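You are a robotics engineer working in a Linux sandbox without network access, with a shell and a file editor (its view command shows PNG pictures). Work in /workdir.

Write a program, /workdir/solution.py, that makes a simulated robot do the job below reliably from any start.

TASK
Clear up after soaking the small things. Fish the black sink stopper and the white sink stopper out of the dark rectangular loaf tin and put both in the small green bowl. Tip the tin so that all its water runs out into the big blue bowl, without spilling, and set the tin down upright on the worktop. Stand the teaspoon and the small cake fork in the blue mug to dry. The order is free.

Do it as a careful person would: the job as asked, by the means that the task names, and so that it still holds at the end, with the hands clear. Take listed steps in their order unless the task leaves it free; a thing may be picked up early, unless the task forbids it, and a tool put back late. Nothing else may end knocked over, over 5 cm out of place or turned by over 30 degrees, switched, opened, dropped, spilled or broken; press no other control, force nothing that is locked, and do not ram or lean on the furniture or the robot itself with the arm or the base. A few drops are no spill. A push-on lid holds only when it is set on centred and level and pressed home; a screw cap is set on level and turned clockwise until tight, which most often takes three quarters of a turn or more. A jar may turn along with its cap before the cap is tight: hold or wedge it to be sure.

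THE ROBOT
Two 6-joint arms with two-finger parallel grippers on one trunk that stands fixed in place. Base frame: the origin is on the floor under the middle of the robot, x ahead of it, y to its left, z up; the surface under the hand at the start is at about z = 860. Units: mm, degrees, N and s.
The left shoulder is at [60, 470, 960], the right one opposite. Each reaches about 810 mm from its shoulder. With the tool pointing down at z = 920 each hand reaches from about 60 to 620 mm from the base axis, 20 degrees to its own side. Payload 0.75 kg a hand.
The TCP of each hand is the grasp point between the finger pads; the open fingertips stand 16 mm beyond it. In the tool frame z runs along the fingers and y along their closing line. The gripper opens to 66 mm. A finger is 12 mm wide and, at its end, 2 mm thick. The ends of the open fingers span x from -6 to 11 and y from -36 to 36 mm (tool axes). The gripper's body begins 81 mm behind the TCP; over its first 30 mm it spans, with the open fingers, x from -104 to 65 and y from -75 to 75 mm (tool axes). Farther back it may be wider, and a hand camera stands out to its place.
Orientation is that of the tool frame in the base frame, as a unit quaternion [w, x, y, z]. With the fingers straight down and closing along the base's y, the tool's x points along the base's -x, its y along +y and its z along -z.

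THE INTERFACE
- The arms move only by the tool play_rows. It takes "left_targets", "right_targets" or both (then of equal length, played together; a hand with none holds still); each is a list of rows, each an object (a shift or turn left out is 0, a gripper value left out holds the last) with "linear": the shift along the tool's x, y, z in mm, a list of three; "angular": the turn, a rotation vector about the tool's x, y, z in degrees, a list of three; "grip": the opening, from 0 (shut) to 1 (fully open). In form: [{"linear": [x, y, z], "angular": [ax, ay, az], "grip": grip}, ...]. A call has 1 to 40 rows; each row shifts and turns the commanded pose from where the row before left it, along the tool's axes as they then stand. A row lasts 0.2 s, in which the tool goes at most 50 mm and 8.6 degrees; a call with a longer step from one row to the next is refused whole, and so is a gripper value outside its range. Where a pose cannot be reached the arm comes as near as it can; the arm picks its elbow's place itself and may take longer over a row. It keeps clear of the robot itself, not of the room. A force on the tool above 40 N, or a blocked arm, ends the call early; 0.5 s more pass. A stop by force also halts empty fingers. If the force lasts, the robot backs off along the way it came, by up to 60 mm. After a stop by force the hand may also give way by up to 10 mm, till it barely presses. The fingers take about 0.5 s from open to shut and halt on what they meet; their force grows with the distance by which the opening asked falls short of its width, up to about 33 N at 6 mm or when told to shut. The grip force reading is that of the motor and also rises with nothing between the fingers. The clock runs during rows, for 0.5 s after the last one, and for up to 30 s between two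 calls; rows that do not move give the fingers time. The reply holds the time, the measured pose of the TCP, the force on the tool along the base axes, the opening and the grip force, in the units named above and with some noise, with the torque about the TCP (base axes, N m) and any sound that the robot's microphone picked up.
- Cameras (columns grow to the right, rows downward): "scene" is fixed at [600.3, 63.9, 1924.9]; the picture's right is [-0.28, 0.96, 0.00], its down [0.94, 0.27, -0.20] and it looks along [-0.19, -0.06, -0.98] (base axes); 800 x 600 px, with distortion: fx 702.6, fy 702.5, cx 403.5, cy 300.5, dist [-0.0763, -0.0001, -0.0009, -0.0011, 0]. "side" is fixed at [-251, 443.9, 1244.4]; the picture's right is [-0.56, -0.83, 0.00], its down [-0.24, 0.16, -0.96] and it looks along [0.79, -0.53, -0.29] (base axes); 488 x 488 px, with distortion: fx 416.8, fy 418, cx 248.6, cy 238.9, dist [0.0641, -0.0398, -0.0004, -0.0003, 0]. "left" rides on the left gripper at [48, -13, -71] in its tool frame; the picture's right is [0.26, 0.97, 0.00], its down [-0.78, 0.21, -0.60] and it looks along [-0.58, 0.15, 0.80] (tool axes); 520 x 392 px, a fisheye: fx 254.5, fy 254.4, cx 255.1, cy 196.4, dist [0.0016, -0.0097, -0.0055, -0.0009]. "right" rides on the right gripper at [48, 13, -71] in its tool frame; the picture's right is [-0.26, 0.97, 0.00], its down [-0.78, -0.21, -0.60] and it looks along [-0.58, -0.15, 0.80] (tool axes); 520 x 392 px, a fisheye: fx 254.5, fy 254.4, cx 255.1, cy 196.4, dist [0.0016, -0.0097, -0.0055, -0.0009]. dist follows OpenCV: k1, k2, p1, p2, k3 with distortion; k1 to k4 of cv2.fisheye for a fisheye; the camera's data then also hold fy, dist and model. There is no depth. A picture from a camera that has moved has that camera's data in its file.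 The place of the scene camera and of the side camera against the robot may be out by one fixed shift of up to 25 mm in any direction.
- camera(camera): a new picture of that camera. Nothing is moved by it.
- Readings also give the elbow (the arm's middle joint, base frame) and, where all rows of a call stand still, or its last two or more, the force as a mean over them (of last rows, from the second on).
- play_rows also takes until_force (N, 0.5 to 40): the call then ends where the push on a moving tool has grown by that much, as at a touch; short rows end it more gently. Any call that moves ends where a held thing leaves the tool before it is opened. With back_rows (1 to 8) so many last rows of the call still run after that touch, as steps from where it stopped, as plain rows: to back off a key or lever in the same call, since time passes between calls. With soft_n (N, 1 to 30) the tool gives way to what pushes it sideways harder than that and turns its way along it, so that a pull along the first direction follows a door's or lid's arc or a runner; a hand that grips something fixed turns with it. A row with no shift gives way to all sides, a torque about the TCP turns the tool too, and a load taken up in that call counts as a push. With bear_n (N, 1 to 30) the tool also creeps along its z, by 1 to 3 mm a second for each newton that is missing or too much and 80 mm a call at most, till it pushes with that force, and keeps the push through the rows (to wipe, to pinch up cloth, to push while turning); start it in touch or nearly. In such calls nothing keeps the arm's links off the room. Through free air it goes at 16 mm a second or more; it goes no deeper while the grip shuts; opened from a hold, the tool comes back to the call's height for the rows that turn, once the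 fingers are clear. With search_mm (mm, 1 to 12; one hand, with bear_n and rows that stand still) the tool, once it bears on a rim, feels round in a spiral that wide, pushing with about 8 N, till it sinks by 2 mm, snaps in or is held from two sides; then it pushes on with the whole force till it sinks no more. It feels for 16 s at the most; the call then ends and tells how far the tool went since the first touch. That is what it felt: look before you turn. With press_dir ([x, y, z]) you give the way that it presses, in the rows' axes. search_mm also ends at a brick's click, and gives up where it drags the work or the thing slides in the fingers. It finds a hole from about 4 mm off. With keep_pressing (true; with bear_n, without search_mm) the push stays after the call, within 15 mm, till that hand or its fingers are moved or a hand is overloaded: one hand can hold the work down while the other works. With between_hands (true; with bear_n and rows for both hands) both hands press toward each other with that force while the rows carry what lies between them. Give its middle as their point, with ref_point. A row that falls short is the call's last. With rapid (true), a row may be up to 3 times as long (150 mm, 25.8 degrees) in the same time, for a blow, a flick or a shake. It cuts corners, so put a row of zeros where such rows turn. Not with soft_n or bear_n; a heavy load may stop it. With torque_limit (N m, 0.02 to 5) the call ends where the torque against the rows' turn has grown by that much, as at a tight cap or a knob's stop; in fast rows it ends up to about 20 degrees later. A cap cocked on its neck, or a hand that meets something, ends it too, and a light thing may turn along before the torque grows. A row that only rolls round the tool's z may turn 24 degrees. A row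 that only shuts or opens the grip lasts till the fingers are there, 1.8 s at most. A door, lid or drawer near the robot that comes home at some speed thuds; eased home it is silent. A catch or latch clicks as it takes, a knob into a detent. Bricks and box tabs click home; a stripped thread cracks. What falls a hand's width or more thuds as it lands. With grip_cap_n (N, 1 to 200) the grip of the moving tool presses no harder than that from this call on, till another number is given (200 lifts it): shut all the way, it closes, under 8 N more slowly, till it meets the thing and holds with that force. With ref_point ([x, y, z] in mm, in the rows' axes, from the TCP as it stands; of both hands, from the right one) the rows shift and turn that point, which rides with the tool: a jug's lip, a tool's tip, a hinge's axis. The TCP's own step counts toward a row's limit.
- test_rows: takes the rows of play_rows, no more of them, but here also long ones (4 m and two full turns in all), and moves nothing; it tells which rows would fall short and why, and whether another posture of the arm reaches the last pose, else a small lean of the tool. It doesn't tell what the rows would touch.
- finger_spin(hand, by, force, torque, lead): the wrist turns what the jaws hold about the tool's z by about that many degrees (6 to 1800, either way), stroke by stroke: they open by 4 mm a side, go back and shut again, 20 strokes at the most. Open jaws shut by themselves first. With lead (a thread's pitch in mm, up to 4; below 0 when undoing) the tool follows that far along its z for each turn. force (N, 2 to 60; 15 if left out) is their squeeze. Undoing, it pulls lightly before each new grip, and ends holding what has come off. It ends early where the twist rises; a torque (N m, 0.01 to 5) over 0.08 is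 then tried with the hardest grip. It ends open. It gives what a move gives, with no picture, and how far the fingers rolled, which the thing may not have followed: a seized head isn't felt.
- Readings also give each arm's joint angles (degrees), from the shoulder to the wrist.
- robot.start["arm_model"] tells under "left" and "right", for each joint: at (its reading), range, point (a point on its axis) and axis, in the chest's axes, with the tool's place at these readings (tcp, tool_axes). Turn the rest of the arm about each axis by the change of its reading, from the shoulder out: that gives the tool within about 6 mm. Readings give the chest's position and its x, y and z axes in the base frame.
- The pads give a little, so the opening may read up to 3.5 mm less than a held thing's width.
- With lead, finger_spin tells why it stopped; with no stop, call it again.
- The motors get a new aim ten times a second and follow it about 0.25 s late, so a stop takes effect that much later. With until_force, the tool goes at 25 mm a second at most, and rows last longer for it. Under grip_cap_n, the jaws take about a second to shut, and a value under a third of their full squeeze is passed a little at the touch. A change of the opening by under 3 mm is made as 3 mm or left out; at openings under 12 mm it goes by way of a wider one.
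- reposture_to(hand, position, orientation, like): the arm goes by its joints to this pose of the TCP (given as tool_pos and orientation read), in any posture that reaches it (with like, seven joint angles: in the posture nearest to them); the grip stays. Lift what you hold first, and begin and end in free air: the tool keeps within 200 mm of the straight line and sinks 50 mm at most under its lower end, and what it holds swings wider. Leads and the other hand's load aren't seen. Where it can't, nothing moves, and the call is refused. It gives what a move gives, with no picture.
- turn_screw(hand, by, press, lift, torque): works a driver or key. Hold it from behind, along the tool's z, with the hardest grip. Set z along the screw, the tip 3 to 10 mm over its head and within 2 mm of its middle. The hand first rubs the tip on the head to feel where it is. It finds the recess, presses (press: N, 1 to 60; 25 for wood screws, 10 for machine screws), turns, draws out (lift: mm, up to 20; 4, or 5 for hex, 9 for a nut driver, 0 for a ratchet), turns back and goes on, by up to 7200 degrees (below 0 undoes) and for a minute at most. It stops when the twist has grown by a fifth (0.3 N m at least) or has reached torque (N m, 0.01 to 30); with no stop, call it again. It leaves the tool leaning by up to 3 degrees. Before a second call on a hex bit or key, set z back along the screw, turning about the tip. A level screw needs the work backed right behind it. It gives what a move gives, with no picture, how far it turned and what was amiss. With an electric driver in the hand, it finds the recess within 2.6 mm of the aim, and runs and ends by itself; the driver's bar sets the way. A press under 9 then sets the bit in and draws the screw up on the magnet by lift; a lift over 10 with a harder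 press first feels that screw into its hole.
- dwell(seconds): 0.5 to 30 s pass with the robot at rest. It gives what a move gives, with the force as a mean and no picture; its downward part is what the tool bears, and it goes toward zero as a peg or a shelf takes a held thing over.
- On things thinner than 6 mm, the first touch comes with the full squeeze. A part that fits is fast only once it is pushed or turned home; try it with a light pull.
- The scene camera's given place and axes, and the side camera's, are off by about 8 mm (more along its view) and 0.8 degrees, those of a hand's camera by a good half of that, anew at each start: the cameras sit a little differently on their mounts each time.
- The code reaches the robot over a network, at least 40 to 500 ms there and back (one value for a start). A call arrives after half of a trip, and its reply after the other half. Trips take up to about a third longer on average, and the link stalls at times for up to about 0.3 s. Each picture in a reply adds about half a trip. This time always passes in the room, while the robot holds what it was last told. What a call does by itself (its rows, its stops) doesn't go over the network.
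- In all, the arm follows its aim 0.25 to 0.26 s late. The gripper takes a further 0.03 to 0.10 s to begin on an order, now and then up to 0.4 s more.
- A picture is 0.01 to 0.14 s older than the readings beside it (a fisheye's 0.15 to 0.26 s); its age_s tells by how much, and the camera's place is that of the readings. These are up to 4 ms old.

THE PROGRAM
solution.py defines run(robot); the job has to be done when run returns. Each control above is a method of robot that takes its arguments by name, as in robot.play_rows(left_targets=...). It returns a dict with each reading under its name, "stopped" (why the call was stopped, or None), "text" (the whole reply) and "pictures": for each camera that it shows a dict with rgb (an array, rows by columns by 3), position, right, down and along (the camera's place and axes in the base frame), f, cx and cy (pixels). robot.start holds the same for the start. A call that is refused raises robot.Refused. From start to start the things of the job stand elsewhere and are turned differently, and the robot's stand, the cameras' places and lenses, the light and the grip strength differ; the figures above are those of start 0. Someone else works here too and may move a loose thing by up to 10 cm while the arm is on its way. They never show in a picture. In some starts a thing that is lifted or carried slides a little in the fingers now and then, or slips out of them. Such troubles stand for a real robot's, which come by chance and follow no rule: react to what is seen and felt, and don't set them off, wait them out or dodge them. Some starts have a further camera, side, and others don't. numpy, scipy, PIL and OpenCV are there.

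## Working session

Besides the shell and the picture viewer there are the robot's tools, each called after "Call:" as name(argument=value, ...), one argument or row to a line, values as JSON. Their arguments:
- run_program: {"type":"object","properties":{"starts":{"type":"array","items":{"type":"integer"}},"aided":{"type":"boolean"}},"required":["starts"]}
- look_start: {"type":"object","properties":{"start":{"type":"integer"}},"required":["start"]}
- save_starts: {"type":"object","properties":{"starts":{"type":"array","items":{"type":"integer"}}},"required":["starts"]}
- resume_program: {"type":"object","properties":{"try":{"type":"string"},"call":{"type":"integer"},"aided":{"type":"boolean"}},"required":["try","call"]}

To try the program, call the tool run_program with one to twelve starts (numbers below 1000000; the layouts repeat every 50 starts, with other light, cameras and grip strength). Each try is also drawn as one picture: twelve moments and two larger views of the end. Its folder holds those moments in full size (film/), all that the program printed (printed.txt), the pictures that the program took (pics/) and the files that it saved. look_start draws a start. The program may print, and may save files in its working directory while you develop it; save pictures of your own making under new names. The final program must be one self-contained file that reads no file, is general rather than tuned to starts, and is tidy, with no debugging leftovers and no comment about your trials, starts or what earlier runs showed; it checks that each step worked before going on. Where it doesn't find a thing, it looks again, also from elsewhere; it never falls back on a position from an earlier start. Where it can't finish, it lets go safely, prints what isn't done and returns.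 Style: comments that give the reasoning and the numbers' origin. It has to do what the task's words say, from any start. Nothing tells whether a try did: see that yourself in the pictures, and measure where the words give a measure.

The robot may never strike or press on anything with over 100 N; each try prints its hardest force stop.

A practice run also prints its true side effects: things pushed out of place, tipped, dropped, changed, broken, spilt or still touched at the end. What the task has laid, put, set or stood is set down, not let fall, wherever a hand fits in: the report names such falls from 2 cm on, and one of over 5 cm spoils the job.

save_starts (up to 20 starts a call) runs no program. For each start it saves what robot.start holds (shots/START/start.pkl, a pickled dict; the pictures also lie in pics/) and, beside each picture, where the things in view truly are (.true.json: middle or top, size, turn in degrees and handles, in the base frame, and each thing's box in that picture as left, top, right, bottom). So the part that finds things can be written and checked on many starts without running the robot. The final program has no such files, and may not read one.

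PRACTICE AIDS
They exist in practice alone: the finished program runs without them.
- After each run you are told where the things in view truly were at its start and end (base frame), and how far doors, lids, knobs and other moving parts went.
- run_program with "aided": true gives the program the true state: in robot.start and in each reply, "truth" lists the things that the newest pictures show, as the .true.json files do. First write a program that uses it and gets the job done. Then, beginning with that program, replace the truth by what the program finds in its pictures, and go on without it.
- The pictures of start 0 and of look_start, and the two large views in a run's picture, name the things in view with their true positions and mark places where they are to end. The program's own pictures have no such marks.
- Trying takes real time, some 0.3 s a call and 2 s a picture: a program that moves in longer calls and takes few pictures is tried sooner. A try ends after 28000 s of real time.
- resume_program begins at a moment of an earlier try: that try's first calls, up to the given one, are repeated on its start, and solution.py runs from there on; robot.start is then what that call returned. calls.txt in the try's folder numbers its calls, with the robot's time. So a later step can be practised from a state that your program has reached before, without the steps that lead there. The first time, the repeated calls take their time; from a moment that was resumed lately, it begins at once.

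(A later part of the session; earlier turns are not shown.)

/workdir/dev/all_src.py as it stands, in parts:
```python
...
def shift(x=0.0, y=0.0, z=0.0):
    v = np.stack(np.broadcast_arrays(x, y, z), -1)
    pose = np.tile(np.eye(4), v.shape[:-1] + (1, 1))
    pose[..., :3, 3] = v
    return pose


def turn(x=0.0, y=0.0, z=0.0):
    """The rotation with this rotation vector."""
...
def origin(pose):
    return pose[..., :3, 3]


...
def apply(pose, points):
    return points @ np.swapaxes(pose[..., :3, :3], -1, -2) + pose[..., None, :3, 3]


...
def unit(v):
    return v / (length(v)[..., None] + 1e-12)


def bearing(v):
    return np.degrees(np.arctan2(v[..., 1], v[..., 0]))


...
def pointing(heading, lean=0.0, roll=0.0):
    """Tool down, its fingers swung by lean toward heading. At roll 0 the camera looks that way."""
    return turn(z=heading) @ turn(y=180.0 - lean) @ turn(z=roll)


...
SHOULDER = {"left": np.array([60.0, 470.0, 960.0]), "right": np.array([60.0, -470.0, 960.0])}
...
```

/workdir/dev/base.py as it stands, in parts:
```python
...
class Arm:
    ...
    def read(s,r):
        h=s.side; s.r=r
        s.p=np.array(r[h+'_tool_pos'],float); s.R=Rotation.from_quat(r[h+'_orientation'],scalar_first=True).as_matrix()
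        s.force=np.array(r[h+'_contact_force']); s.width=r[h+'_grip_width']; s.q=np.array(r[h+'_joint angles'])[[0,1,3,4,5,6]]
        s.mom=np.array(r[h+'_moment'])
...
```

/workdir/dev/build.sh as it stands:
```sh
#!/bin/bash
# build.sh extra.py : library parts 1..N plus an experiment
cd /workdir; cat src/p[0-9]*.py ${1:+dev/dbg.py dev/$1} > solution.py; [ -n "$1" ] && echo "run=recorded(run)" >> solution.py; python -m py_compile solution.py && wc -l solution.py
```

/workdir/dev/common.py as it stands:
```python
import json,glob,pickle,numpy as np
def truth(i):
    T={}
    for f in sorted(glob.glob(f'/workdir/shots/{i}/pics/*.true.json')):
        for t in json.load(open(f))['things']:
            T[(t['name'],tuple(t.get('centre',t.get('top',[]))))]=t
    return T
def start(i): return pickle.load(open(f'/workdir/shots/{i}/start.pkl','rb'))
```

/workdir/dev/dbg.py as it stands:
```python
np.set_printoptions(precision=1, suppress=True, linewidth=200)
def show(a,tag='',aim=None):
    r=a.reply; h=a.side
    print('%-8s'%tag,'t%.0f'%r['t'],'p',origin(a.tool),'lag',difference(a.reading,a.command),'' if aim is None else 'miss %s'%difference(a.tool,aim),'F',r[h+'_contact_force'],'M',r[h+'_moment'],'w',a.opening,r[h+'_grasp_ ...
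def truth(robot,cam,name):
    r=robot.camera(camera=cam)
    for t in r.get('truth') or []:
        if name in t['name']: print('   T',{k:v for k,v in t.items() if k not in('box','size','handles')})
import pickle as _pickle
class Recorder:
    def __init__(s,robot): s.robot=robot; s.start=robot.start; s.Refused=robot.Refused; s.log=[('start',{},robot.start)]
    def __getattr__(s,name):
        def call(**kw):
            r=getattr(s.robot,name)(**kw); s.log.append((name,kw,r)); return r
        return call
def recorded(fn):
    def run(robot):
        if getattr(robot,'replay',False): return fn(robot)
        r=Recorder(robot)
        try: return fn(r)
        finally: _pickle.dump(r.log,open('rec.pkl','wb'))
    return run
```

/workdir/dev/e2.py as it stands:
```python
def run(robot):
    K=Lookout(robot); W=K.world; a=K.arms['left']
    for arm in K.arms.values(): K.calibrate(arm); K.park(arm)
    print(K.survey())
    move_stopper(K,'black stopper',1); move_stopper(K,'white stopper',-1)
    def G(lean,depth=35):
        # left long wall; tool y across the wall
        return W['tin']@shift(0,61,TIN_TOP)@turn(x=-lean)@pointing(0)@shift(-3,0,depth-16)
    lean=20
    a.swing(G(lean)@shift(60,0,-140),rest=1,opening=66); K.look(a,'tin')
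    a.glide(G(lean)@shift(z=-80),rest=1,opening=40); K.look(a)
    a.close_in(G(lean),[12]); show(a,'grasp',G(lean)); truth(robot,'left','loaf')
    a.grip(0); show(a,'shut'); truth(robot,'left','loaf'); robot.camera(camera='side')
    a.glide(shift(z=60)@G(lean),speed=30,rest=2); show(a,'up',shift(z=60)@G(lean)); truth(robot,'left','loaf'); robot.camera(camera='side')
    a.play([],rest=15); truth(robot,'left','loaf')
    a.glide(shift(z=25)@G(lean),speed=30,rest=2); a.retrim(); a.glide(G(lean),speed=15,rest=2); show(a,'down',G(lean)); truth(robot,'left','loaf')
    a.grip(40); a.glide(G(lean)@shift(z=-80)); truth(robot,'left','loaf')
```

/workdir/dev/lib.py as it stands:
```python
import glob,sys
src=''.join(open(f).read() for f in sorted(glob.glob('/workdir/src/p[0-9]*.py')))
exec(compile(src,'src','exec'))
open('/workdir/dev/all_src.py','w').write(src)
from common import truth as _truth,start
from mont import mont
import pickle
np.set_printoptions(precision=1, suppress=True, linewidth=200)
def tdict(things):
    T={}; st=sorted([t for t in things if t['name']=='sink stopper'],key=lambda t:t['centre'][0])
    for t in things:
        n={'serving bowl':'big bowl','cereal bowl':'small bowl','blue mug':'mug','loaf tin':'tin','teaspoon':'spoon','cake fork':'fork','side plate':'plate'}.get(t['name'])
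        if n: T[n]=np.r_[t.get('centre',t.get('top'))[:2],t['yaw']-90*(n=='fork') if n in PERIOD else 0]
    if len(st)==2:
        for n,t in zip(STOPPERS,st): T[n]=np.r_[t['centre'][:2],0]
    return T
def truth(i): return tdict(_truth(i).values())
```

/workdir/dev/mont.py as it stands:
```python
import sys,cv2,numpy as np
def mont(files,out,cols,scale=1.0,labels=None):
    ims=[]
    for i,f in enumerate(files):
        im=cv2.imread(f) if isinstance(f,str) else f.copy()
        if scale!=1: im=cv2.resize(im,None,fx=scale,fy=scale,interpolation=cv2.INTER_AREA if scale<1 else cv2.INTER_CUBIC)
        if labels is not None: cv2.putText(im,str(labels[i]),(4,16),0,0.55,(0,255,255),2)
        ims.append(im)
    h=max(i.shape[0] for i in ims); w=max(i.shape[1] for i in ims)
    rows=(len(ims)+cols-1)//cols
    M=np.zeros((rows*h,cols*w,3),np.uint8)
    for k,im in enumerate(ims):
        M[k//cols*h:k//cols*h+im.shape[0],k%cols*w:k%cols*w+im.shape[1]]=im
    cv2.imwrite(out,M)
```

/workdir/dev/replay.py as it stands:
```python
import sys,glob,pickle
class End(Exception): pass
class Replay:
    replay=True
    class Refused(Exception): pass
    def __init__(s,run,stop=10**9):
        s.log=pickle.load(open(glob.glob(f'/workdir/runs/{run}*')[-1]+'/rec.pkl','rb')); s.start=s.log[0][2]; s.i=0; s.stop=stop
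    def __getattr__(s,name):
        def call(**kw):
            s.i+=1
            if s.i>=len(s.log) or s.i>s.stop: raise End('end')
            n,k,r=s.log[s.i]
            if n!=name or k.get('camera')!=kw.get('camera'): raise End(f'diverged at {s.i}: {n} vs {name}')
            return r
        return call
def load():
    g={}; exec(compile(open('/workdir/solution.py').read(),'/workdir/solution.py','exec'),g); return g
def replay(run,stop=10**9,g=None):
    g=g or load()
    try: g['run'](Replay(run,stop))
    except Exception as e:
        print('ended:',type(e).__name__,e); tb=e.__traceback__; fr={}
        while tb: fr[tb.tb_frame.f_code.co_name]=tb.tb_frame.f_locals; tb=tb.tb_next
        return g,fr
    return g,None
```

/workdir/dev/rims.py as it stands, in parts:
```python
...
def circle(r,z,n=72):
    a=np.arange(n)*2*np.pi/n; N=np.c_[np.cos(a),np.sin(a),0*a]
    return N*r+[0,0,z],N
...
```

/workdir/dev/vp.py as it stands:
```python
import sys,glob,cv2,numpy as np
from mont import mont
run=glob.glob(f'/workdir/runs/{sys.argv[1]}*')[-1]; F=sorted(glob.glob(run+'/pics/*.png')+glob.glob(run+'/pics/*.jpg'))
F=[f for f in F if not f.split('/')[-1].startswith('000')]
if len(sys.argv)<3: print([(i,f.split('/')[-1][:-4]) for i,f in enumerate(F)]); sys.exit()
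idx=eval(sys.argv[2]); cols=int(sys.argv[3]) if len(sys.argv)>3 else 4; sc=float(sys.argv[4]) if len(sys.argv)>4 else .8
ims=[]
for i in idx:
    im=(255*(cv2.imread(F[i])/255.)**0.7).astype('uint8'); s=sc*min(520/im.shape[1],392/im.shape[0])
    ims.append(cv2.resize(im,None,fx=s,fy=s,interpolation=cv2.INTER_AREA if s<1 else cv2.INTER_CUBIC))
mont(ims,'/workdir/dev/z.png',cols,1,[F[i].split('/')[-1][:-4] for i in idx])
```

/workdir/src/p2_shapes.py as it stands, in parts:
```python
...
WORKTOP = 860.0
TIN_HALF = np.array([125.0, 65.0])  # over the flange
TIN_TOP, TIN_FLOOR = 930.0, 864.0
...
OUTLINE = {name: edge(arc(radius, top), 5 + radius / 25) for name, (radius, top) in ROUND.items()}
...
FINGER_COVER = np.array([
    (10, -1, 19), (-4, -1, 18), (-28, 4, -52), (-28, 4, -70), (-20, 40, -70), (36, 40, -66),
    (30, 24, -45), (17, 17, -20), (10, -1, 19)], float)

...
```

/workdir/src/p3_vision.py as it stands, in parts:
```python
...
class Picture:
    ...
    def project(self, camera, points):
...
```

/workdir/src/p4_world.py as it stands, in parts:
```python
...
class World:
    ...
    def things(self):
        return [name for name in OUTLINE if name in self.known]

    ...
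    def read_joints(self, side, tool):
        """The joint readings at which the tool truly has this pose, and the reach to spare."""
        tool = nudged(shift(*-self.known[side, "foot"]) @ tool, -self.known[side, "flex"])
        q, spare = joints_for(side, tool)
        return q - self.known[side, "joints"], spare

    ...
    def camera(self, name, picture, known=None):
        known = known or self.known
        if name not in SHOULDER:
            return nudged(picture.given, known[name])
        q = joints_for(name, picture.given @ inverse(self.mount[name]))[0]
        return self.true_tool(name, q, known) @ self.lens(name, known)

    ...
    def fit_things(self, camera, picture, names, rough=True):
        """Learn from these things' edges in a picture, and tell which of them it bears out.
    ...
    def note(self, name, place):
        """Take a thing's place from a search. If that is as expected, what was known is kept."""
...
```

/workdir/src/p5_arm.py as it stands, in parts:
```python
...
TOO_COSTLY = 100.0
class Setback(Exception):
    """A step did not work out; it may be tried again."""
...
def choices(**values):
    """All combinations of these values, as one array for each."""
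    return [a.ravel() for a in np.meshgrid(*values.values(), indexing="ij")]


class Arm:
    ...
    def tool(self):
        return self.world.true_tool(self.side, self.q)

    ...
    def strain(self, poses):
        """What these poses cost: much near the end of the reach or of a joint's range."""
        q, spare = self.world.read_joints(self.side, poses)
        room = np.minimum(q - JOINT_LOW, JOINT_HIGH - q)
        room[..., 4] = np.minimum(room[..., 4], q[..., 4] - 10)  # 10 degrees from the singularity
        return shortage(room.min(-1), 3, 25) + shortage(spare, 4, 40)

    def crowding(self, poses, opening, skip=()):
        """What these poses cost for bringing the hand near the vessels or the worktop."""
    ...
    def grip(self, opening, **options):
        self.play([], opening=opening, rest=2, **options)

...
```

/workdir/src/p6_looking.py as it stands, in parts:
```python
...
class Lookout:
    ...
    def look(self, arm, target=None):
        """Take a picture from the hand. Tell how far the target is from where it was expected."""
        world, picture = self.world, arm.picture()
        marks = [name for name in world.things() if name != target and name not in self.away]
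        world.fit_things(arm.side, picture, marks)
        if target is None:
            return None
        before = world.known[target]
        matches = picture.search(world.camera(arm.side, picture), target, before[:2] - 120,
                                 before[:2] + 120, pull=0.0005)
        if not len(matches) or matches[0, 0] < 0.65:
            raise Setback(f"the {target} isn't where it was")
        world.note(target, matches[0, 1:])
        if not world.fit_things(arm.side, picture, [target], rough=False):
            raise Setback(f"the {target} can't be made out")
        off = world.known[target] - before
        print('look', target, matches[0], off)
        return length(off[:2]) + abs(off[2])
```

Call:
run_program(
  starts=[0],
  aided=true,
)

```text
start 0: the program crashed; ended at 37 s after 17 calls; force stops 0; side effects: left plug is still touched; picture: runs/009_start0/film.png
truly, at the start (base frame, mm): sink stopper middle [480.0, 330.0, 877.0], turned -90.0 degrees; cereal bowl middle [364.0, 133.0, 894.0], turned 78.0 degrees; sink stopper middle [580.0, 330.0, 877.0], turned -90.0 degrees; loaf tin middle [530.0, 330.0, 895.0], turned 0.0 degrees; serving bowl middle [595.0, 120.0, 910.0], turned -90.0 degrees; dark worktop top [660.0, 100.0, 860.0], turned -90.0 degrees; teaspoon middle [420.0, -183.0, 867.0], turned -72.0 degrees; blue mug top [550.0, -60.0, 867.0], turned 0.0 degrees; cake fork middle [490.0, -289.0, 863.0], turned 0.0 degrees; tumbler middle [430.0, -650.0, 906.0], turned -90.0 degrees
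truly, at the end (base frame, mm): sink stopper middle [383.0, 154.0, 1033.0], turned -116.0 degrees; cereal bowl middle [364.0, 133.0, 894.0], turned 78.0 degrees; sink stopper middle [580.0, 330.0, 877.0], turned -90.0 degrees; loaf tin middle [530.0, 330.0, 895.0], turned 0.0 degrees; serving bowl middle [595.0, 120.0, 910.0], turned -90.0 degrees; dark worktop top [660.0, 100.0, 860.0], turned -90.0 degrees; teaspoon middle [420.0, -183.0, 867.0], turned -72.0 degrees; blue mug top [550.0, -60.0, 867.0], turned 0.0 degrees; cake fork middle [490.0, -289.0, 863.0], turned 0.0 degrees; mug middle [568.0, -60.0, 907.0], turned 0.0 degrees; tumbler middle [430.0, -650.0, 906.0], turned -90.0 degrees
truly, parts that move: kitchen scale tare button slides from 0 (shut) to 2 (open) mm: -0 at the start, -0 to -0 on the way, -0 at the end; toaster browning dial turns from 0 (shut) to 250 (open) degrees: 100 at the start, 100 to 100 on the way, 100 at the end
mount 1.0 [-6.6  0.2  5.1 -0.2  0.1 -0.1]
mount 0.972972972972973 [ 1.9  1.1 -0.5 -0.2 -0.2 -0.2]
['big bowl', 'small bowl', 'mug', 'plate', 'tin', 'black stopper', 'white stopper', 'spoon', 'fork']
look black stopper [  1.  479.6 327.7   0. ] [-0.7  0.2 -0. ]
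look black stopper [  1.  480.5 327.7   0. ] [ 0.  -0.1  0. ]
grasp    t30 p [482.7 323.  891.6] lag [ 1.3 -2.5  6.4 -1.  -0.6 -0.1] miss [ 0.2 -2.3  1.6 -0.2 -0.1  0.1] F [2.5, -2.5, 6.0] M [0.08, 0.33, 0.04] w 39.9 0.2
shut     t32 p [482.7 323.4 891.2] lag [ 1.3 -2.1  6.  -0.9 -0.7  0.1]  F [-3.8, 0.8, 5.1] M [-0.12, -0.25, 0.01] w 14.1 33.1
Traceback (most recent call last):
  File "solution.py", line 848, in run
    if getattr(robot,'replay',False): return fn(robot)
                                             ~~^^^^^^^
  File "solution.py", line 857, in run
    move_stopper(K,'black stopper',1); move_stopper(K,'white stopper',-1)
    ~~~~~~~~~~~~^^^^^^^^^^^^^^^^^^^^^
  File "solution.py", line 819, in move_stopper
    lookout.look(arm, "small bowl")
    ~~~~~~~~~~~~^^^^^^^^^^^^^^^^^^^
  File "solution.py", line 759, in look
    raise Setback(f"the {target} isn't where it was")
<run_path>.Setback: the small bowl isn't where it was
```

```bash
cd /workdir/dev; cat > t6.py <<'E'
from replay import *
g,fr=replay('009'); globals().update(g); L=fr['look']; pic=L['picture']; W=L['world']; print(L['matches'])
im=pic.tone.astype(np.uint8); im=np.dstack([im,im,(im*(0.5+0.5*pic.clear)).astype(np.uint8)]); cam=W.camera('left',pic)
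for n in W.things():
    for p in pic.project(cam,apply(W[n],OUTLINE[n][:,0])): cv2.circle(im,tuple(int(round(a)) for a in p),1,(0,0,255),-1)
cv2.imwrite('z.png',cv2.resize(im,None,fx=1.6,fy=1.6))
E
python t6.py | tail -3
```

```text
ended: FileNotFoundError [Errno 2] No such file or directory: '/workdir/runs/009_start0/rec.pkl'Traceback (most recent call last):
  File "/workdir/dev/t6.py", line 2, in <module>
    g,fr=replay('009'); globals().update(g); L=fr['look']; pic=L['picture']; W=L['world']; print(L['matches'])
                                               ~~^^^^^^^^
KeyError: 'look'
```

View /workdir/dev/z.png

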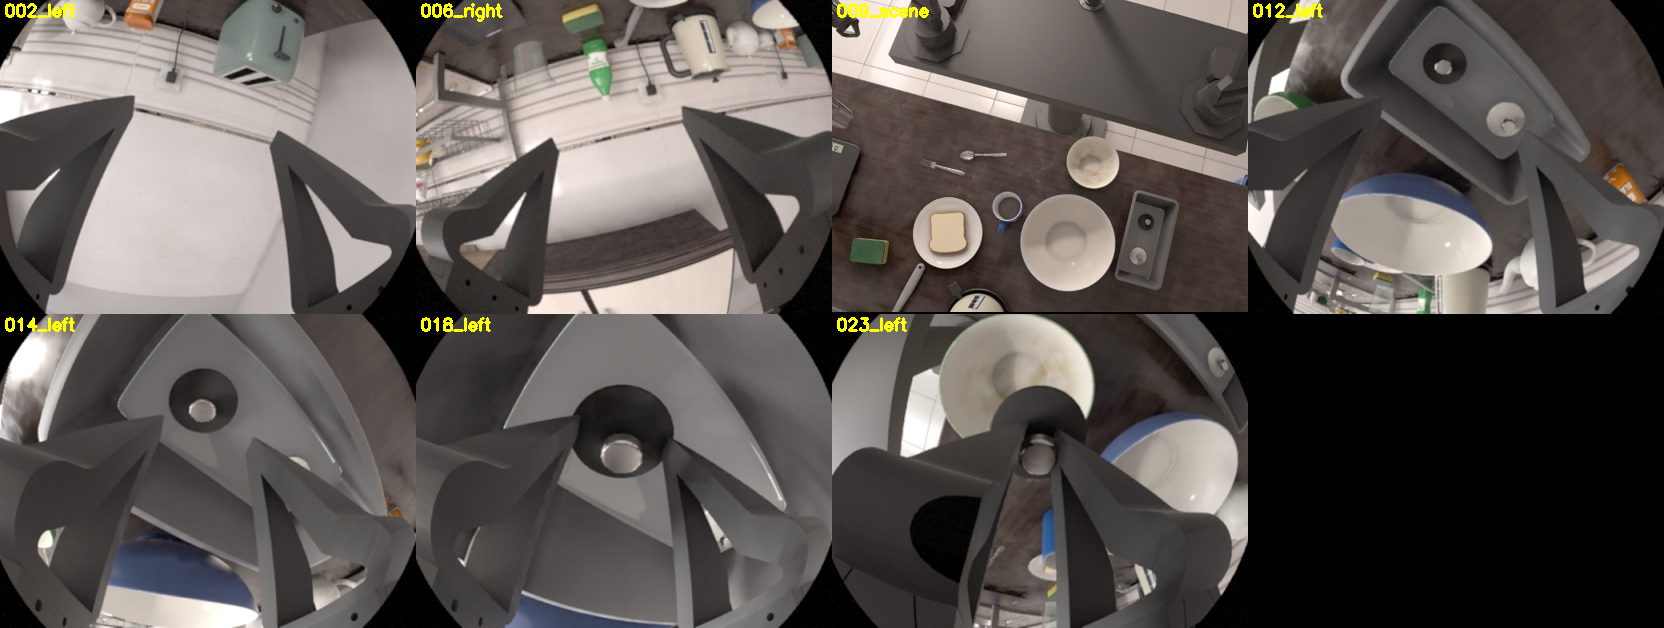

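```bash
cd /workdir/dev; sed -i "s/if getattr(robot,'replay',False): return/if type(robot).__name__=='Replay': return/" dbg.py; ./build.sh e2.py
```

```text
870 solution.py
```

Call:
run_program(
  starts=[0],
  aided=true,
)

```text
start 0: the program crashed; ended at 38 s after 17 calls; force stops 0; side effects: left plug is still touched; picture: runs/010_start0/film.png
truly, at the start (base frame, mm): sink stopper middle [480.0, 330.0, 877.0], turned -90.0 degrees; cereal bowl middle [364.0, 133.0, 894.0], turned 78.0 degrees; sink stopper middle [580.0, 330.0, 877.0], turned -90.0 degrees; loaf tin middle [530.0, 330.0, 895.0], turned 0.0 degrees; serving bowl middle [595.0, 120.0, 910.0], turned -90.0 degrees; dark worktop top [660.0, 100.0, 860.0], turned -90.0 degrees; teaspoon middle [420.0, -183.0, 867.0], turned -72.0 degrees; blue mug top [550.0, -60.0, 867.0], turned 0.0 degrees; cake fork middle [490.0, -289.0, 863.0], turned 0.0 degrees; tumbler middle [430.0, -650.0, 906.0], turned -90.0 degrees
truly, at the end (base frame, mm): sink stopper middle [382.0, 153.0, 1035.0], turned -101.0 degrees; cereal bowl middle [364.0, 133.0, 894.0], turned 78.0 degrees; sink stopper middle [580.0, 330.0, 877.0], turned -90.0 degrees; loaf tin middle [530.0, 330.0, 895.0], turned 0.0 degrees; serving bowl middle [595.0, 120.0, 910.0], turned -90.0 degrees; dark worktop top [660.0, 100.0, 860.0], turned -90.0 degrees; teaspoon middle [420.0, -183.0, 867.0], turned -72.0 degrees; blue mug top [550.0, -60.0, 867.0], turned 0.0 degrees; cake fork middle [490.0, -289.0, 863.0], turned 0.0 degrees; mug middle [568.0, -60.0, 907.0], turned 0.0 degrees; tumbler middle [430.0, -650.0, 906.0], turned -90.0 degrees
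truly, parts that move: kitchen scale tare button slides from 0 (shut) to 2 (open) mm: -0 at the start, -0 to -0 on the way, -0 at the end; toaster browning dial turns from 0 (shut) to 250 (open) degrees: 100 at the start, 100 to 100 on the way, 100 at the end
mount 1.0 [-6.6  0.2  5.1 -0.2  0.1 -0.1]
mount 0.972972972972973 [ 1.9  1.1 -0.5 -0.2 -0.2 -0.2]
['big bowl', 'small bowl', 'mug', 'plate', 'tin', 'black stopper', 'white stopper', 'spoon', 'fork']
look black stopper [  1.  479.6 327.3   0. ] [-0.7  0.  -0. ]
look black stopper [  1.  481.1 328.3   0. ] [-0.  0.  0.]
grasp    t31 p [482.5 325.1 890.7] lag [ 1.3 -1.1  6.2 -0.6 -0.5  0.1] miss [ 0.1 -0.6  0.7  0.2  0.1 -0.5] F [0.5, -0.4, 4.7] M [0.15, 0.06, 0.01] w 39.9 0.1
shut     t32 p [482.1 325.3 889.6] lag [ 0.9 -0.9  5.1 -0.6 -0.4  0.1]  F [-7.1, 2.3, 1.8] M [-0.11, -0.26, 0.03] w 13.3 33.2
Traceback (most recent call last):
  File "solution.py", line 850, in run
    try: return fn(r)
                ~~^^^
  File "solution.py", line 857, in run
    move_stopper(K,'black stopper',1); move_stopper(K,'white stopper',-1)
    ~~~~~~~~~~~~^^^^^^^^^^^^^^^^^^^^^
  File "solution.py", line 819, in move_stopper
    lookout.look(arm, "small bowl")
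    ~~~~~~~~~~~~^^^^^^^^^^^^^^^^^^^
  File "solution.py", line 759, in look
    raise Setback(f"the {target} isn't where it was")
<run_path>.Setback: the small bowl isn't where it was
```

```bash
cd /workdir/dev; sed -i "s/'009'/'010'/" t6.py; python t6.py | tail -3
```

```text
shut     t32 p [482.1 325.3 889.6] lag [ 0.9 -0.9  5.1 -0.6 -0.4  0.1]  F [-7.1, 2.3, 1.8] M [-0.11, -0.26, 0.03] w 13.3 33.2
ended: Setback the small bowl isn't where it was
[[  0.5 365.3 129.9   0. ]]
```

View /workdir/dev/z.png

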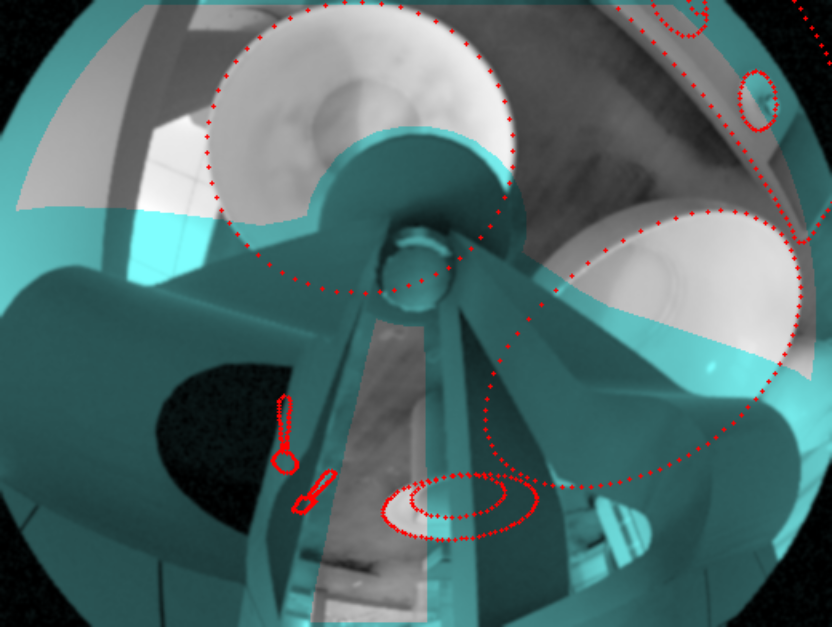

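```bash
cd /workdir/src
python - <<'E'
s=open('p6_looking.py').read()
s=s.replace('''        if not len(matches) or matches[0, 0] < 0.65:
            raise Setback(f"the {target} isn't where it was")
        world.note(target, matches[0, 1:])
        if not world.fit_things(arm.side, picture, [target], rough=False):
            raise Setback(f"the {target} can't be made out")
        off = world.known[target] - before
        print('look', target, matches[0], off)
''','''        # A thing that is half covered matches badly, but its edges can still bear out its place.
        world.note(target, matches[0, 1:] if len(matches) and matches[0, 0] > 0.7 else before)
        if not world.fit_things(arm.side, picture, [target], rough=False):
            raise Setback(f"the {target} isn't where it was")
        off = world.known[target] - before
        print('look', target, matches[:1] * [100, 1, 1, 1], off)
''')
open('p6_looking.py','w').write(s)
s=open('p2_shapes.py').read()
s=s.replace('''(-20, 40, -70), (36, 40, -66),
    (30, 24, -45), (17, 17, -20), (10, -1, 19)]''','''(-20, 45, -70), (22, 45, -62),
    (23, 34, -42), (16, 17, -20), (10, -1, 19)]''')
open('p2_shapes.py','w').write(s)
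E
cd ../dev; ./build.sh e2.py
```

```text
869 solution.py
```

Call:
run_program(
  starts=[0],
  aided=true,
)

```text
start 0: the program ran to its end; ended at 109 s after 62 calls; force stops 0; side effects: none; picture: runs/011_start0/film.png
truly, at the start (base frame, mm): sink stopper middle [480.0, 330.0, 877.0], turned -90.0 degrees; cereal bowl middle [364.0, 133.0, 894.0], turned 78.0 degrees; sink stopper middle [580.0, 330.0, 877.0], turned -90.0 degrees; loaf tin middle [530.0, 330.0, 895.0], turned 0.0 degrees; serving bowl middle [595.0, 120.0, 910.0], turned -90.0 degrees; dark worktop top [660.0, 100.0, 860.0], turned -90.0 degrees; teaspoon middle [420.0, -183.0, 867.0], turned -72.0 degrees; blue mug top [550.0, -60.0, 867.0], turned 0.0 degrees; cake fork middle [490.0, -289.0, 863.0], turned 0.0 degrees; tumbler middle [430.0, -650.0, 906.0], turned -90.0 degrees
truly, at the end (base frame, mm): sink stopper middle [377.0, 145.0, 884.0], turned -101.0 degrees; cereal bowl middle [364.0, 133.0, 894.0], turned 78.0 degrees; sink stopper middle [348.0, 119.0, 889.0], turned -111.0 degrees; loaf tin middle [530.0, 327.0, 895.0], turned -1.0 degrees; serving bowl middle [595.0, 120.0, 910.0], turned -90.0 degrees; dark worktop top [660.0, 100.0, 860.0], turned -90.0 degrees; teaspoon middle [420.0, -183.0, 867.0], turned -72.0 degrees; blue mug top [550.0, -60.0, 867.0], turned 0.0 degrees; cake fork middle [490.0, -289.0, 863.0], turned 0.0 degrees; lid middle [845.0, 410.0, 967.0], turned -82.0 degrees; tea tin middle [845.0, 410.0, 916.0], turned -82.0 degrees; tumbler middle [430.0, -650.0, 906.0], turned -90.0 degrees; toaster middle [802.0, 730.0, 955.0], turned -90.0 degrees; sugar bowl lid middle [950.0, 380.0, 936.0], turned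 -90.0 degrees; sugar bowl middle [950.0, 380.0, 892.0], turned -90.0 degrees; teapot lid middle [921.0, 193.0, 989.0], turned 70.0 degrees
truly, parts that move: kitchen scale tare button slides from 0 (shut) to 2 (open) mm: -0 at the start, -0 to -0 on the way, -0 at the end; toaster browning dial turns from 0 (shut) to 250 (open) degrees: 100 at the start, 100 to 100 on the way, 100 at the end; right base cupboard door turns from 0 (shut) to 108 (open) degrees: 0 at the start, 0 to 0 on the way, 0 at the end; toaster cancel button slides from 0 (shut) to 2 (open) mm: -0 at the start, -0 to -0 on the way, -0 at the end
, 'tilt': 0, 'foot_top_z': [864.0, 890.0]}
look white stopper [[ 98.4 577.8 330.1   0. ]] [ 0.2 -0.4  0. ]
look white stopper [[ 98.5 577.9 329.7   0. ]] [ 0.2 -0.4  0. ]
grasp    t58 p [578.9 327.4 889.1] lag [ 0.3  0.3  5.2 -0.6 -0.   0.3] miss [-0.6 -0.4 -1.2  0.1  0.3 -0.1] F [-3.8, 0.9, 4.1] M [0.09, 0.28, 0.03] w 39.9 0.0
shut     t59 p [580.7 327.7 888.7] lag [ 2.1  0.5  4.8 -0.7 -0.4  0.1]  F [17.2, -4.1, 11.8] M [0.05, 0.58, 0.0] w 12.9 33.5
look small bowl [[ 74.5 363.  131.5   0. ]] [-0.5  1.   0. ]
release  t72 p [346.1 117.2 906.8] lag [ 1.3 -0.2  7.3 -0.4 -0.8 -0.1] miss [-0.9 -0.6 -0.4  0.  -0.2 -0.1] F [2.5, -2.7, 4.7] M [0.34, 0.13, -0.01] w 12.9 33.7
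   T {'name': 'sink stopper', 'centre': [378.0, 145.0, 884.0], 'yaw': -101.0, 'tilt': 10, 'foot_top_z': [866.0, 903.0]}
   T {'name': 'sink stopper', 'centre': [345.0, 116.0, 896.0], 'yaw': -110.0, 'tilt': 1, 'foot_top_z': [883.0, 910.0]}
   T {'name': 'sink stopper', 'centre': [377.0, 145.0, 884.0], 'yaw': -101.0, 'tilt': 10, 'foot_top_z': [865.0, 903.0]}
   T {'name': 'sink stopper', 'centre': [348.0, 119.0, 889.0], 'yaw': -111.0, 'tilt': 4, 'foot_top_z': [874.0, 904.0]}
look tin [[ 92.9 528.5 331.7   0. ]] [-1.1  1.7 -0.5]
grasp    t88 p [529.9 384.2 911.9] lag [ 1.2  0.6  6.  -0.4 -0.7  0.2] miss [ 0.8 -1.5 -0.3  0.3 -0.3 -0.1] F [4.8, 0.7, 7.0] M [0.02, 0.34, -0.12] w 39.9 0.0
   T {'name': 'loaf tin', 'centre': [530.0, 330.0, 895.0], 'yaw': 0.0, 'tilt': 0, 'foot_top_z': [860.0, 930.0]}
shut     t90 p [529.5 384.1 909.5] lag [ 0.8  0.5  3.6 -0.5 -0.4  0.3]  F [0.3, 1.3, 4.2] M [0.34, 0.12, -0.03] w 4.2 33.2
   T {'name': 'loaf tin', 'centre': [530.0, 327.0, 898.0], 'yaw': 0.0, 'tilt': 4, 'foot_top_z': [859.0, 938.0]}
up       t94 p [524.8 384.4 940.4] lag [ -4.    1.  -25.7  -0.2   3.3  -0. ] miss [ -4.2  -1.3 -31.7   0.3   3.7  -0.4] F [-0.2, 1.3, -14.1] M [0.14, -0.33, 0.1] w 4.2 32.6
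   T {'name': 'loaf tin', 'centre': [524.0, 328.0, 929.0], 'yaw': -1.0, 'tilt': 5, 'foot_top_z': [883.0, 976.0]}
   T {'name': 'loaf tin', 'centre': [525.0, 328.0, 932.0], 'yaw': -1.0, 'tilt': 5, 'foot_top_z': [886.0, 977.0]}
down     t104 p [529.  384.3 914.1] lag [-1.   0.5 -2.7  0.2  0.7 -0.1] miss [-0.1 -1.4  1.9  0.2 -0.1  0.1] F [6.7, -0.8, 1.4] M [0.45, 0.29, -0.14] w 4.2 33.1
   T {'name': 'loaf tin', 'centre': [530.0, 327.0, 903.0], 'yaw': 0.0, 'tilt': 4, 'foot_top_z': [862.0, 943.0]}
   T {'name': 'loaf tin', 'centre': [530.0, 327.0, 895.0], 'yaw': -1.0, 'tilt': 0, 'foot_top_z': [860.0, 930.0]}
```

```bash
cd /workdir; cat runs/011*/printed.txt | cut -c1-200 | head -32; cd dev; python vp.py 011
```

```text
mount 1.0 [-6.6  0.2  5.1 -0.2  0.1 -0.1]
mount 0.9594594594594594 [ 1.9  1.2 -0.5 -0.2 -0.2 -0.2]
['big bowl', 'small bowl', 'mug', 'plate', 'tin', 'black stopper', 'white stopper', 'spoon', 'fork']
look black stopper [[ 98.  480.3 327.5   0. ]] [-0.8  0.2 -0. ]
look black stopper [[ 99.  481.2 328.5   0. ]] [ 0. -0.  0.]
grasp    t29 p [482.7 325.  890.8] lag [ 1.8 -0.8  5.9 -0.4 -0.5  0.2] miss [ 0.1 -0.8  0.8  0.3  0.2 -0.3] F [-1.8, 0.4, 3.3] M [0.03, -0.15, -0.02] w 39.9 0.0
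shut     t31 p [482.3 325.3 889.2] lag [ 1.4 -0.5  4.3 -0.3 -0.3  0.2]  F [-4.9, 2.6, 2.4] M [-0.14, -0.32, -0.02] w 12.9 33.1
look small bowl [[ 50.1 361.5 132.6   0. ]] [0.2 0.9 0. ]
release  t43 p [380.3 144.3 906.2] lag [ 1.8 -0.7  5.5 -0.5 -0.7  0.3] miss [-0.5 -1.  -0.8  0.1 -0.1  0.1] F [4.1, -2.4, 4.7] M [0.19, 0.26, 0.03] w 12.9 32.7
   T {'name': 'sink stopper', 'centre': [380.0, 147.0, 895.0], 'yaw': -101.0, 'tilt': 0, 'foot_top_z': [882.0, 908.0]}
   T {'name': 'sink stopper', 'centre': [580.0, 330.0, 877.0], 'yaw': -90.0, 'tilt': 0, 'foot_top_z': [864.0, 890.0]}
   T {'name': 'sink stopper', 'centre': [378.0, 145.0, 884.0], 'yaw': -101.0, 'tilt': 10, 'foot_top_z': [866.0, 903.0]}
   T {'name': 'sink stopper', 'centre': [580.0, 330.0, 877.0], 'yaw': -90.0, 'tilt': 0, 'foot_top_z': [864.0, 890.0]}
look white stopper [[ 98.4 577.8 330.1   0. ]] [ 0.2 -0.4  0. ]
look white stopper [[ 98.5 577.9 329.7   0. ]] [ 0.2 -0.4  0. ]
grasp    t58 p [578.9 327.4 889.1] lag [ 0.3  0.3  5.2 -0.6 -0.   0.3] miss [-0.6 -0.4 -1.2  0.1  0.3 -0.1] F [-3.8, 0.9, 4.1] M [0.09, 0.28, 0.03] w 39.9 0.0
shut     t59 p [580.7 327.7 888.7] lag [ 2.1  0.5  4.8 -0.7 -0.4  0.1]  F [17.2, -4.1, 11.8] M [0.05, 0.58, 0.0] w 12.9 33.5
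look small bowl [[ 74.5 363.  131.5   0. ]] [-0.5  1.   0. ]
release  t72 p [346.1 117.2 906.8] lag [ 1.3 -0.2  7.3 -0.4 -0.8 -0.1] miss [-0.9 -0.6 -0.4  0.  -0.2 -0.1] F [2.5, -2.7, 4.7] M [0.34, 0.13, -0.01] w 12.9 33.7
   T {'name': 'sink stopper', 'centre': [378.0, 145.0, 884.0], 'yaw': -101.0, 'tilt': 10, 'foot_top_z': [866.0, 903.0]}
   T {'name': 'sink stopper', 'centre': [345.0, 116.0, 896.0], 'yaw': -110.0, 'tilt': 1, 'foot_top_z': [883.0, 910.0]}
   T {'name': 'sink stopper', 'centre': [377.0, 145.0, 884.0], 'yaw': -101.0, 'tilt': 10, 'foot_top_z': [865.0, 903.0]}
   T {'name': 'sink stopper', 'centre': [348.0, 119.0, 889.0], 'yaw': -111.0, 'tilt': 4, 'foot_top_z': [874.0, 904.0]}
look tin [[ 92.9 528.5 331.7   0. ]] [-1.1  1.7 -0.5]
grasp    t88 p [529.9 384.2 911.9] lag [ 1.2  0.6  6.  -0.4 -0.7  0.2] miss [ 0.8 -1.5 -0.3  0.3 -0.3 -0.1] F [4.8, 0.7, 7.0] M [0.02, 0.34, -0.12] w 39.9 0.0
   T {'name': 'loaf tin', 'centre': [530.0, 330.0, 895.0], 'yaw': 0.0, 'tilt': 0, 'foot_top_z': [860.0, 930.0]}
shut     t90 p [529.5 384.1 909.5] lag [ 0.8  0.5  3.6 -0.5 -0.4  0.3]  F [0.3, 1.3, 4.2] M [0.34, 0.12, -0.03] w 4.2 33.2
   T {'name': 'loaf tin', 'centre': [530.0, 327.0, 898.0], 'yaw': 0.0, 'tilt': 4, 'foot_top_z': [859.0, 938.0]}
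up       t94 p [524.8 384.4 940.4] lag [ -4.    1.  -25.7  -0.2   3.3  -0. ] miss [ -4.2  -1.3 -31.7   0.3   3.7  -0.4] F [-0.2, 1.3, -14.1] M [0.14, -0.33, 0.1] w 4.2 32.6
   T {'name': 'loaf tin', 'centre': [524.0, 328.0, 929.0], 'yaw': -1.0, 'tilt': 5, 'foot_top_z': [883.0, 976.0]}
   T {'name': 'loaf tin', 'centre': [525.0, 328.0, 932.0], 'yaw': -1.0, 'tilt': 5, 'foot_top_z': [886.0, 977.0]}
down     t104 p [529.  384.3 914.1] lag [-1.   0.5 -2.7  0.2  0.7 -0.1] miss [-0.1 -1.4  1.9  0.2 -0.1  0.1] F [6.7, -0.8, 1.4] M [0.45, 0.29, -0.14] w 4.2 33.1
[(0, '002_left'), (1, '006_right'), (2, '009_scene'), (3, '012_left'), (4, '014_left'), (5, '022_left'), (6, '027_left'), (7, '031_left'), (8, '034_left'), (9, '036_left'), (10, '044_left'), (11, '049_left'), (12, '053_left'), (13, '056_left'), (14, '058_left'), (15, '062_left'), (16, '064_left'), (17, '065_side'), (18, '068_left'), (19, '069_side'), (20, '071_left'), (21, '075_left'), (22, '079_left')]
```

```bash
cd /workdir/dev; python vp.py 011 "[12,13,14,16,18,19]" 3 1.0
```

```text
(no output)
```

View /workdir/dev/z.png

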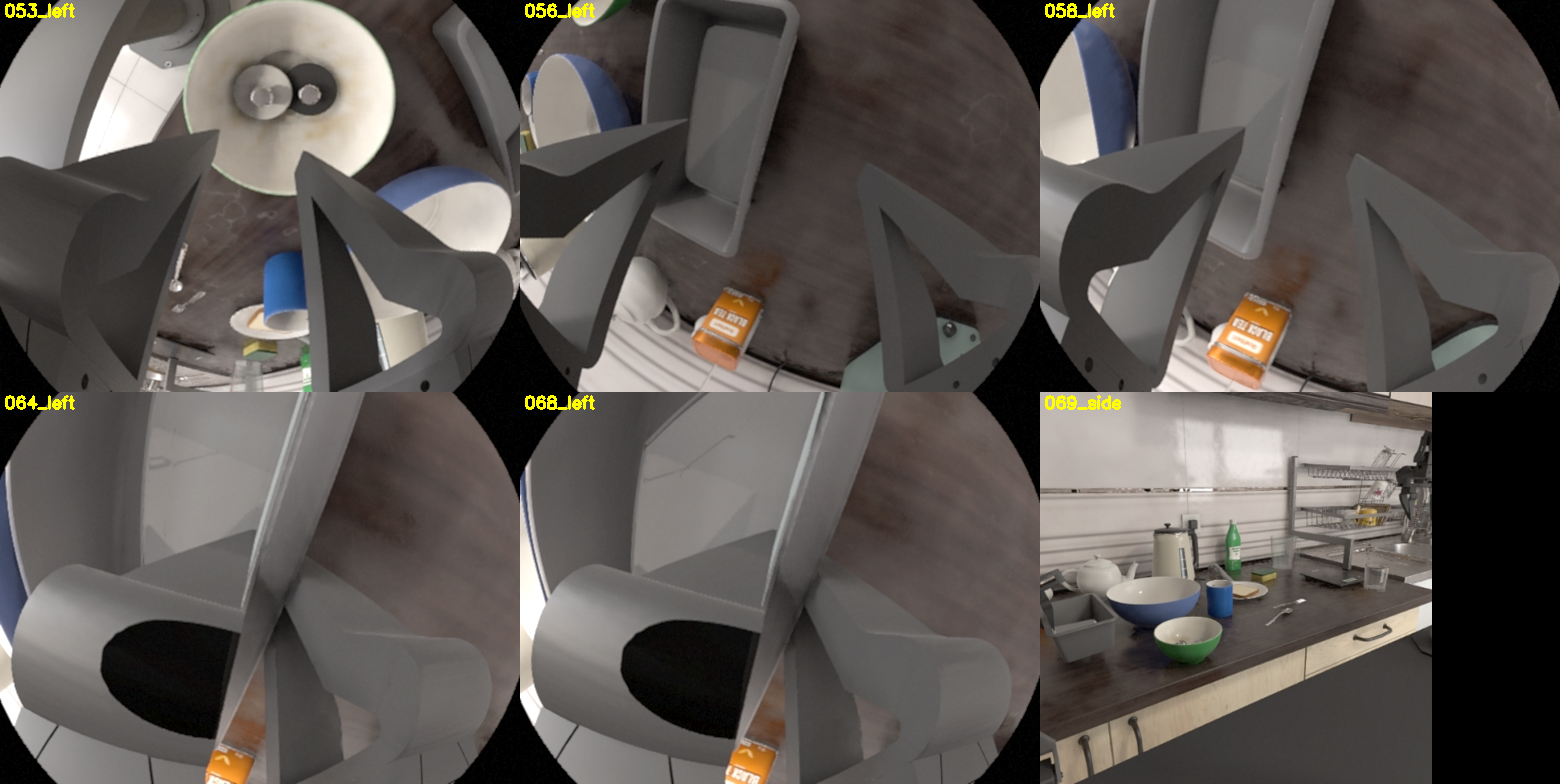

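```bash
cd /workdir/src
cat > p8_tin.py <<'E'
# ---------------------------------------------------------------------------------------------
# The tin
# ---------------------------------------------------------------------------------------------

WALL_OPENING = 40.0
# The walls slope by 10 degrees and the flange stands out beyond them. At this lean the outer
# finger meets the flange and, 35 mm lower, the wall, so that the tin can't sag in the grip.
WALL_LEAN, WALL_DEPTH = 16.0, 35.0
CARRY_HEIGHT = 985.0  # of the tin's lowest point: 25 mm above the big bowl
# Water that stands 25 mm deep reaches a corner's rim at 20 degrees, and since the walls slope
# the last of it has left at 80.
FIRST_TILT, LAST_TILT = 14.0, 102.0
TIN_CORNERS = np.array([(sx * x, sy * y, z) for sx in (1, -1) for sy in (1, -1)
                        for x, y, z in ((*TIN_HALF, TIN_TOP), (*(TIN_HALF - 16), WORKTOP))])


def wall_grips():
    """Tool poses, in the tin's frame, on the middle of a long wall; and what they cost."""
    wall, roll, slant = choices(wall=[0, 180], roll=[0, 180], slant=[-24, -12, 0, 12, 24])
    grips = (turn(z=wall) @ shift(0, TIN_HALF[1] - 4, TIN_TOP) @ turn(x=-WALL_LEAN)
             @ shift(z=-WALL_DEPTH) @ pointing(0, slant, roll) @ shift(-3, 0, -16))
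    return grips, (slant / 40)**2


def tipped(tilt, downhill, heading, swerve, spot):
    """The tin's pose when it is tipped toward its corner in the direction `downhill`.

    That corner's lip stays over `spot`, short of it by the 25 mm that the stream carries. It
    points to `heading` at first, and swerves on the way.
    """
    way = np.stack([np.cos(np.radians(downhill)), np.sin(np.radians(downhill))], -1)
    lip = np.sign(way) * (TIN_HALF - 17.6) + 14 * way
    pose = (turn(z=heading + swerve * (tilt - FIRST_TILT) / (LAST_TILT - FIRST_TILT)) @ shift(-25)
            @ turn(y=tilt) @ turn(z=-downhill) @ shift(-lip[..., 0], -lip[..., 1], -TIN_TOP))
    lowest = apply(pose, TIN_CORNERS)[..., 2].min(-1)
    return shift(spot[..., 0], spot[..., 1], CARRY_HEIGHT - lowest) @ pose


def plan_pour(arm, grip, start):
    """The cheapest way to pour with this grip from the tin's pose `start`: cost, tilt -> tool."""
    bowl = origin(arm.world["big bowl"])
    downhill, twist, swerve, nearer = choices(
        downhill=[a + b for a in (0, 180) for b in (-50, -30, 30, 50)],
        twist=np.arange(-75, 76, 15.0), swerve=[-60, -30, 0, 30, 60], nearer=[0, 20, 40])
    heading = bearing(start[:2, 0]) + twist + downhill
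    spot = bowl + nearer[:, None] * unit(SHOULDER[arm.side] * [1, 1, 0] - bowl)
    tilts = np.array([FIRST_TILT, 30, 50, 75, LAST_TILT])[:, None]
    tools = tipped(tilts, downhill, heading, swerve, spot) @ grip
    joints = arm.world.read_joints(arm.side, np.concatenate([0 * tools[:1] + start @ grip, tools]))[0]
    travel = np.abs(np.diff(joints, axis=0)).max(-1)
    cost = (arm.strain(tools).max(0) + (travel.sum(0) / 250)**2 + TOO_COSTLY * (travel.max(0) > 120)
            + 0.6 * (nearer / 40)**2 + (swerve / 120)**2)
    best = np.argsort(cost)[:40]
    cost = cost[best] + arm.crowding(tools[:, best], 5, skip=["tin"]).max(0)
    i = best[np.argmin(cost)]
    arm.note = (downhill[i], twist[i], swerve[i], nearer[i])
    return cost.min(), lambda tilt: tipped(tilt, downhill[i], heading[i], swerve[i], spot[i]) @ grip


def plan_tin(arm):
    """The grip, in the tin's frame, from which the tin is best lifted and poured."""
    tin = arm.world["tin"]
    lifted = shift(z=CARRY_HEIGHT - WORKTOP) @ tin
    grips, cost = wall_grips()
    cost = (cost + arm.strain(tin @ grips) + arm.strain(lifted @ grips)
            + arm.crowding(tin @ grips, WALL_OPENING, skip=["tin"]))
    for i in np.flatnonzero(cost < TOO_COSTLY):
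        cost[i] += plan_pour(arm, grips[i], lifted)[0]
    arm.note2 = np.argmin(cost)
    return cost.min(), grips[np.argmin(cost)]


E
cat > /workdir/dev/fake.py <<'E'
from lib import *
class Rb: pass
def fake(i,T=None):
    r=Rb(); r.start=start(i); K=Lookout(r)
    T=T or truth(i)
    if 'plate' not in T: T['plate']=T['tin']*[1,1,0]+[135,-540,0]
    if 'mug' not in T: T['mug']=T['tin']*[1,1,0]+[20,-390,0]
    for n,v in T.items(): K.world.note(n,v)
    return K,T
E
cat > /workdir/dev/t7.py <<'E'
from fake import *
import time
K,T=fake(0); W=K.world; a=K.arms['left']
for x in (480,530,580):
  for y in (180,280,380):
    W.note('tin',[x,y,0]); W.note('big bowl',[x+65,y-210,0]); W.note('small bowl',[x-165,y-200,0]); W.note('mug',[x+20,y-390,0]); t0=time.time()
    c,g=plan_tin(a); c2,f=plan_pour(a,g,shift(z=125)@W['tin'])
    q,sp=W.read_joints('left',f(np.array([14,30,50,75,102.])))
    print(x,y,'%.2f %.2f'%(c,c2),a.note2,np.array(a.note),'spare',sp.round(),q[0].round(),q[-1].round(),'%.1fs'%(time.time()-t0))
E
cd ../dev; python t7.py
```

```text
480 180 0.91 0.31 9 [ 50. -15.   0.   0.] spare [41. 37. 37. 39. 36.] [  52.   30.   54.   11.   69. -138.] [  28.   49.   51.   97.   90. -142.] 0.2s
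480 280 0.83 0.74 1 [150.  75.   0.  20.] spare [ 32.  44.  64.  92. 106.] [27. 31. 49. -4. 78. 98.] [  58.   31.   80. -101.   86.  137.] 0.1s
480 380 0.44 0.33 3 [210.  30.   0.   0.] spare [45. 48. 59. 76. 82.] [ 17.  26.  56. -11.  76.  46.] [  52.   33.   71. -103.   95.   71.] 0.1s
530 180 1.48 0.89 9 [ 50. -15.  30.  20.] spare [ 30.  23.  32.  64. 102.] [  48.   34.   47.   12.   72. -141.] [  34.   34.   79.  113.   60. -163.] 0.1s
530 280 1.16 1.04 3 [30.  0. 30. 40.] spare [54. 36. 34. 56. 91.] [41. 24. 60. 17. 81. 45.] [ 20.  35.  75. 102.  84.  44.] 0.1s
530 380 0.74 0.74 2 [30. 15. 30.  0.] spare [ 38.  32.  43.  76. 114.] [32. 29. 52. 24. 89. 50.] [ 14.  35.  83. 114.  88.  33.] 0.1s
580 180 2.45 1.74 9 [ 50. -15.  30.  40.] spare [16.  7. 14. 43. 80.] [  44.   39.   38.   14.   77. -144.] [  30.   38.   71.  110.   61. -158.] 0.1s
580 280 1.67 0.91 4 [ 50. -15.  30.  20.] spare [ 50.  38.  41.  66. 102.] [35. 27. 58. 18. 71. 25.] [ 21.  35.  79. 106.  71.  21.] 0.1s
580 380 1.18 1.06 3 [30.  0. 30. 40.] spare [67. 43. 31. 42. 69.] [28. 20. 66. 20. 83. 32.] [ 8. 40. 67. 98. 94. 50.] 0.1s
```

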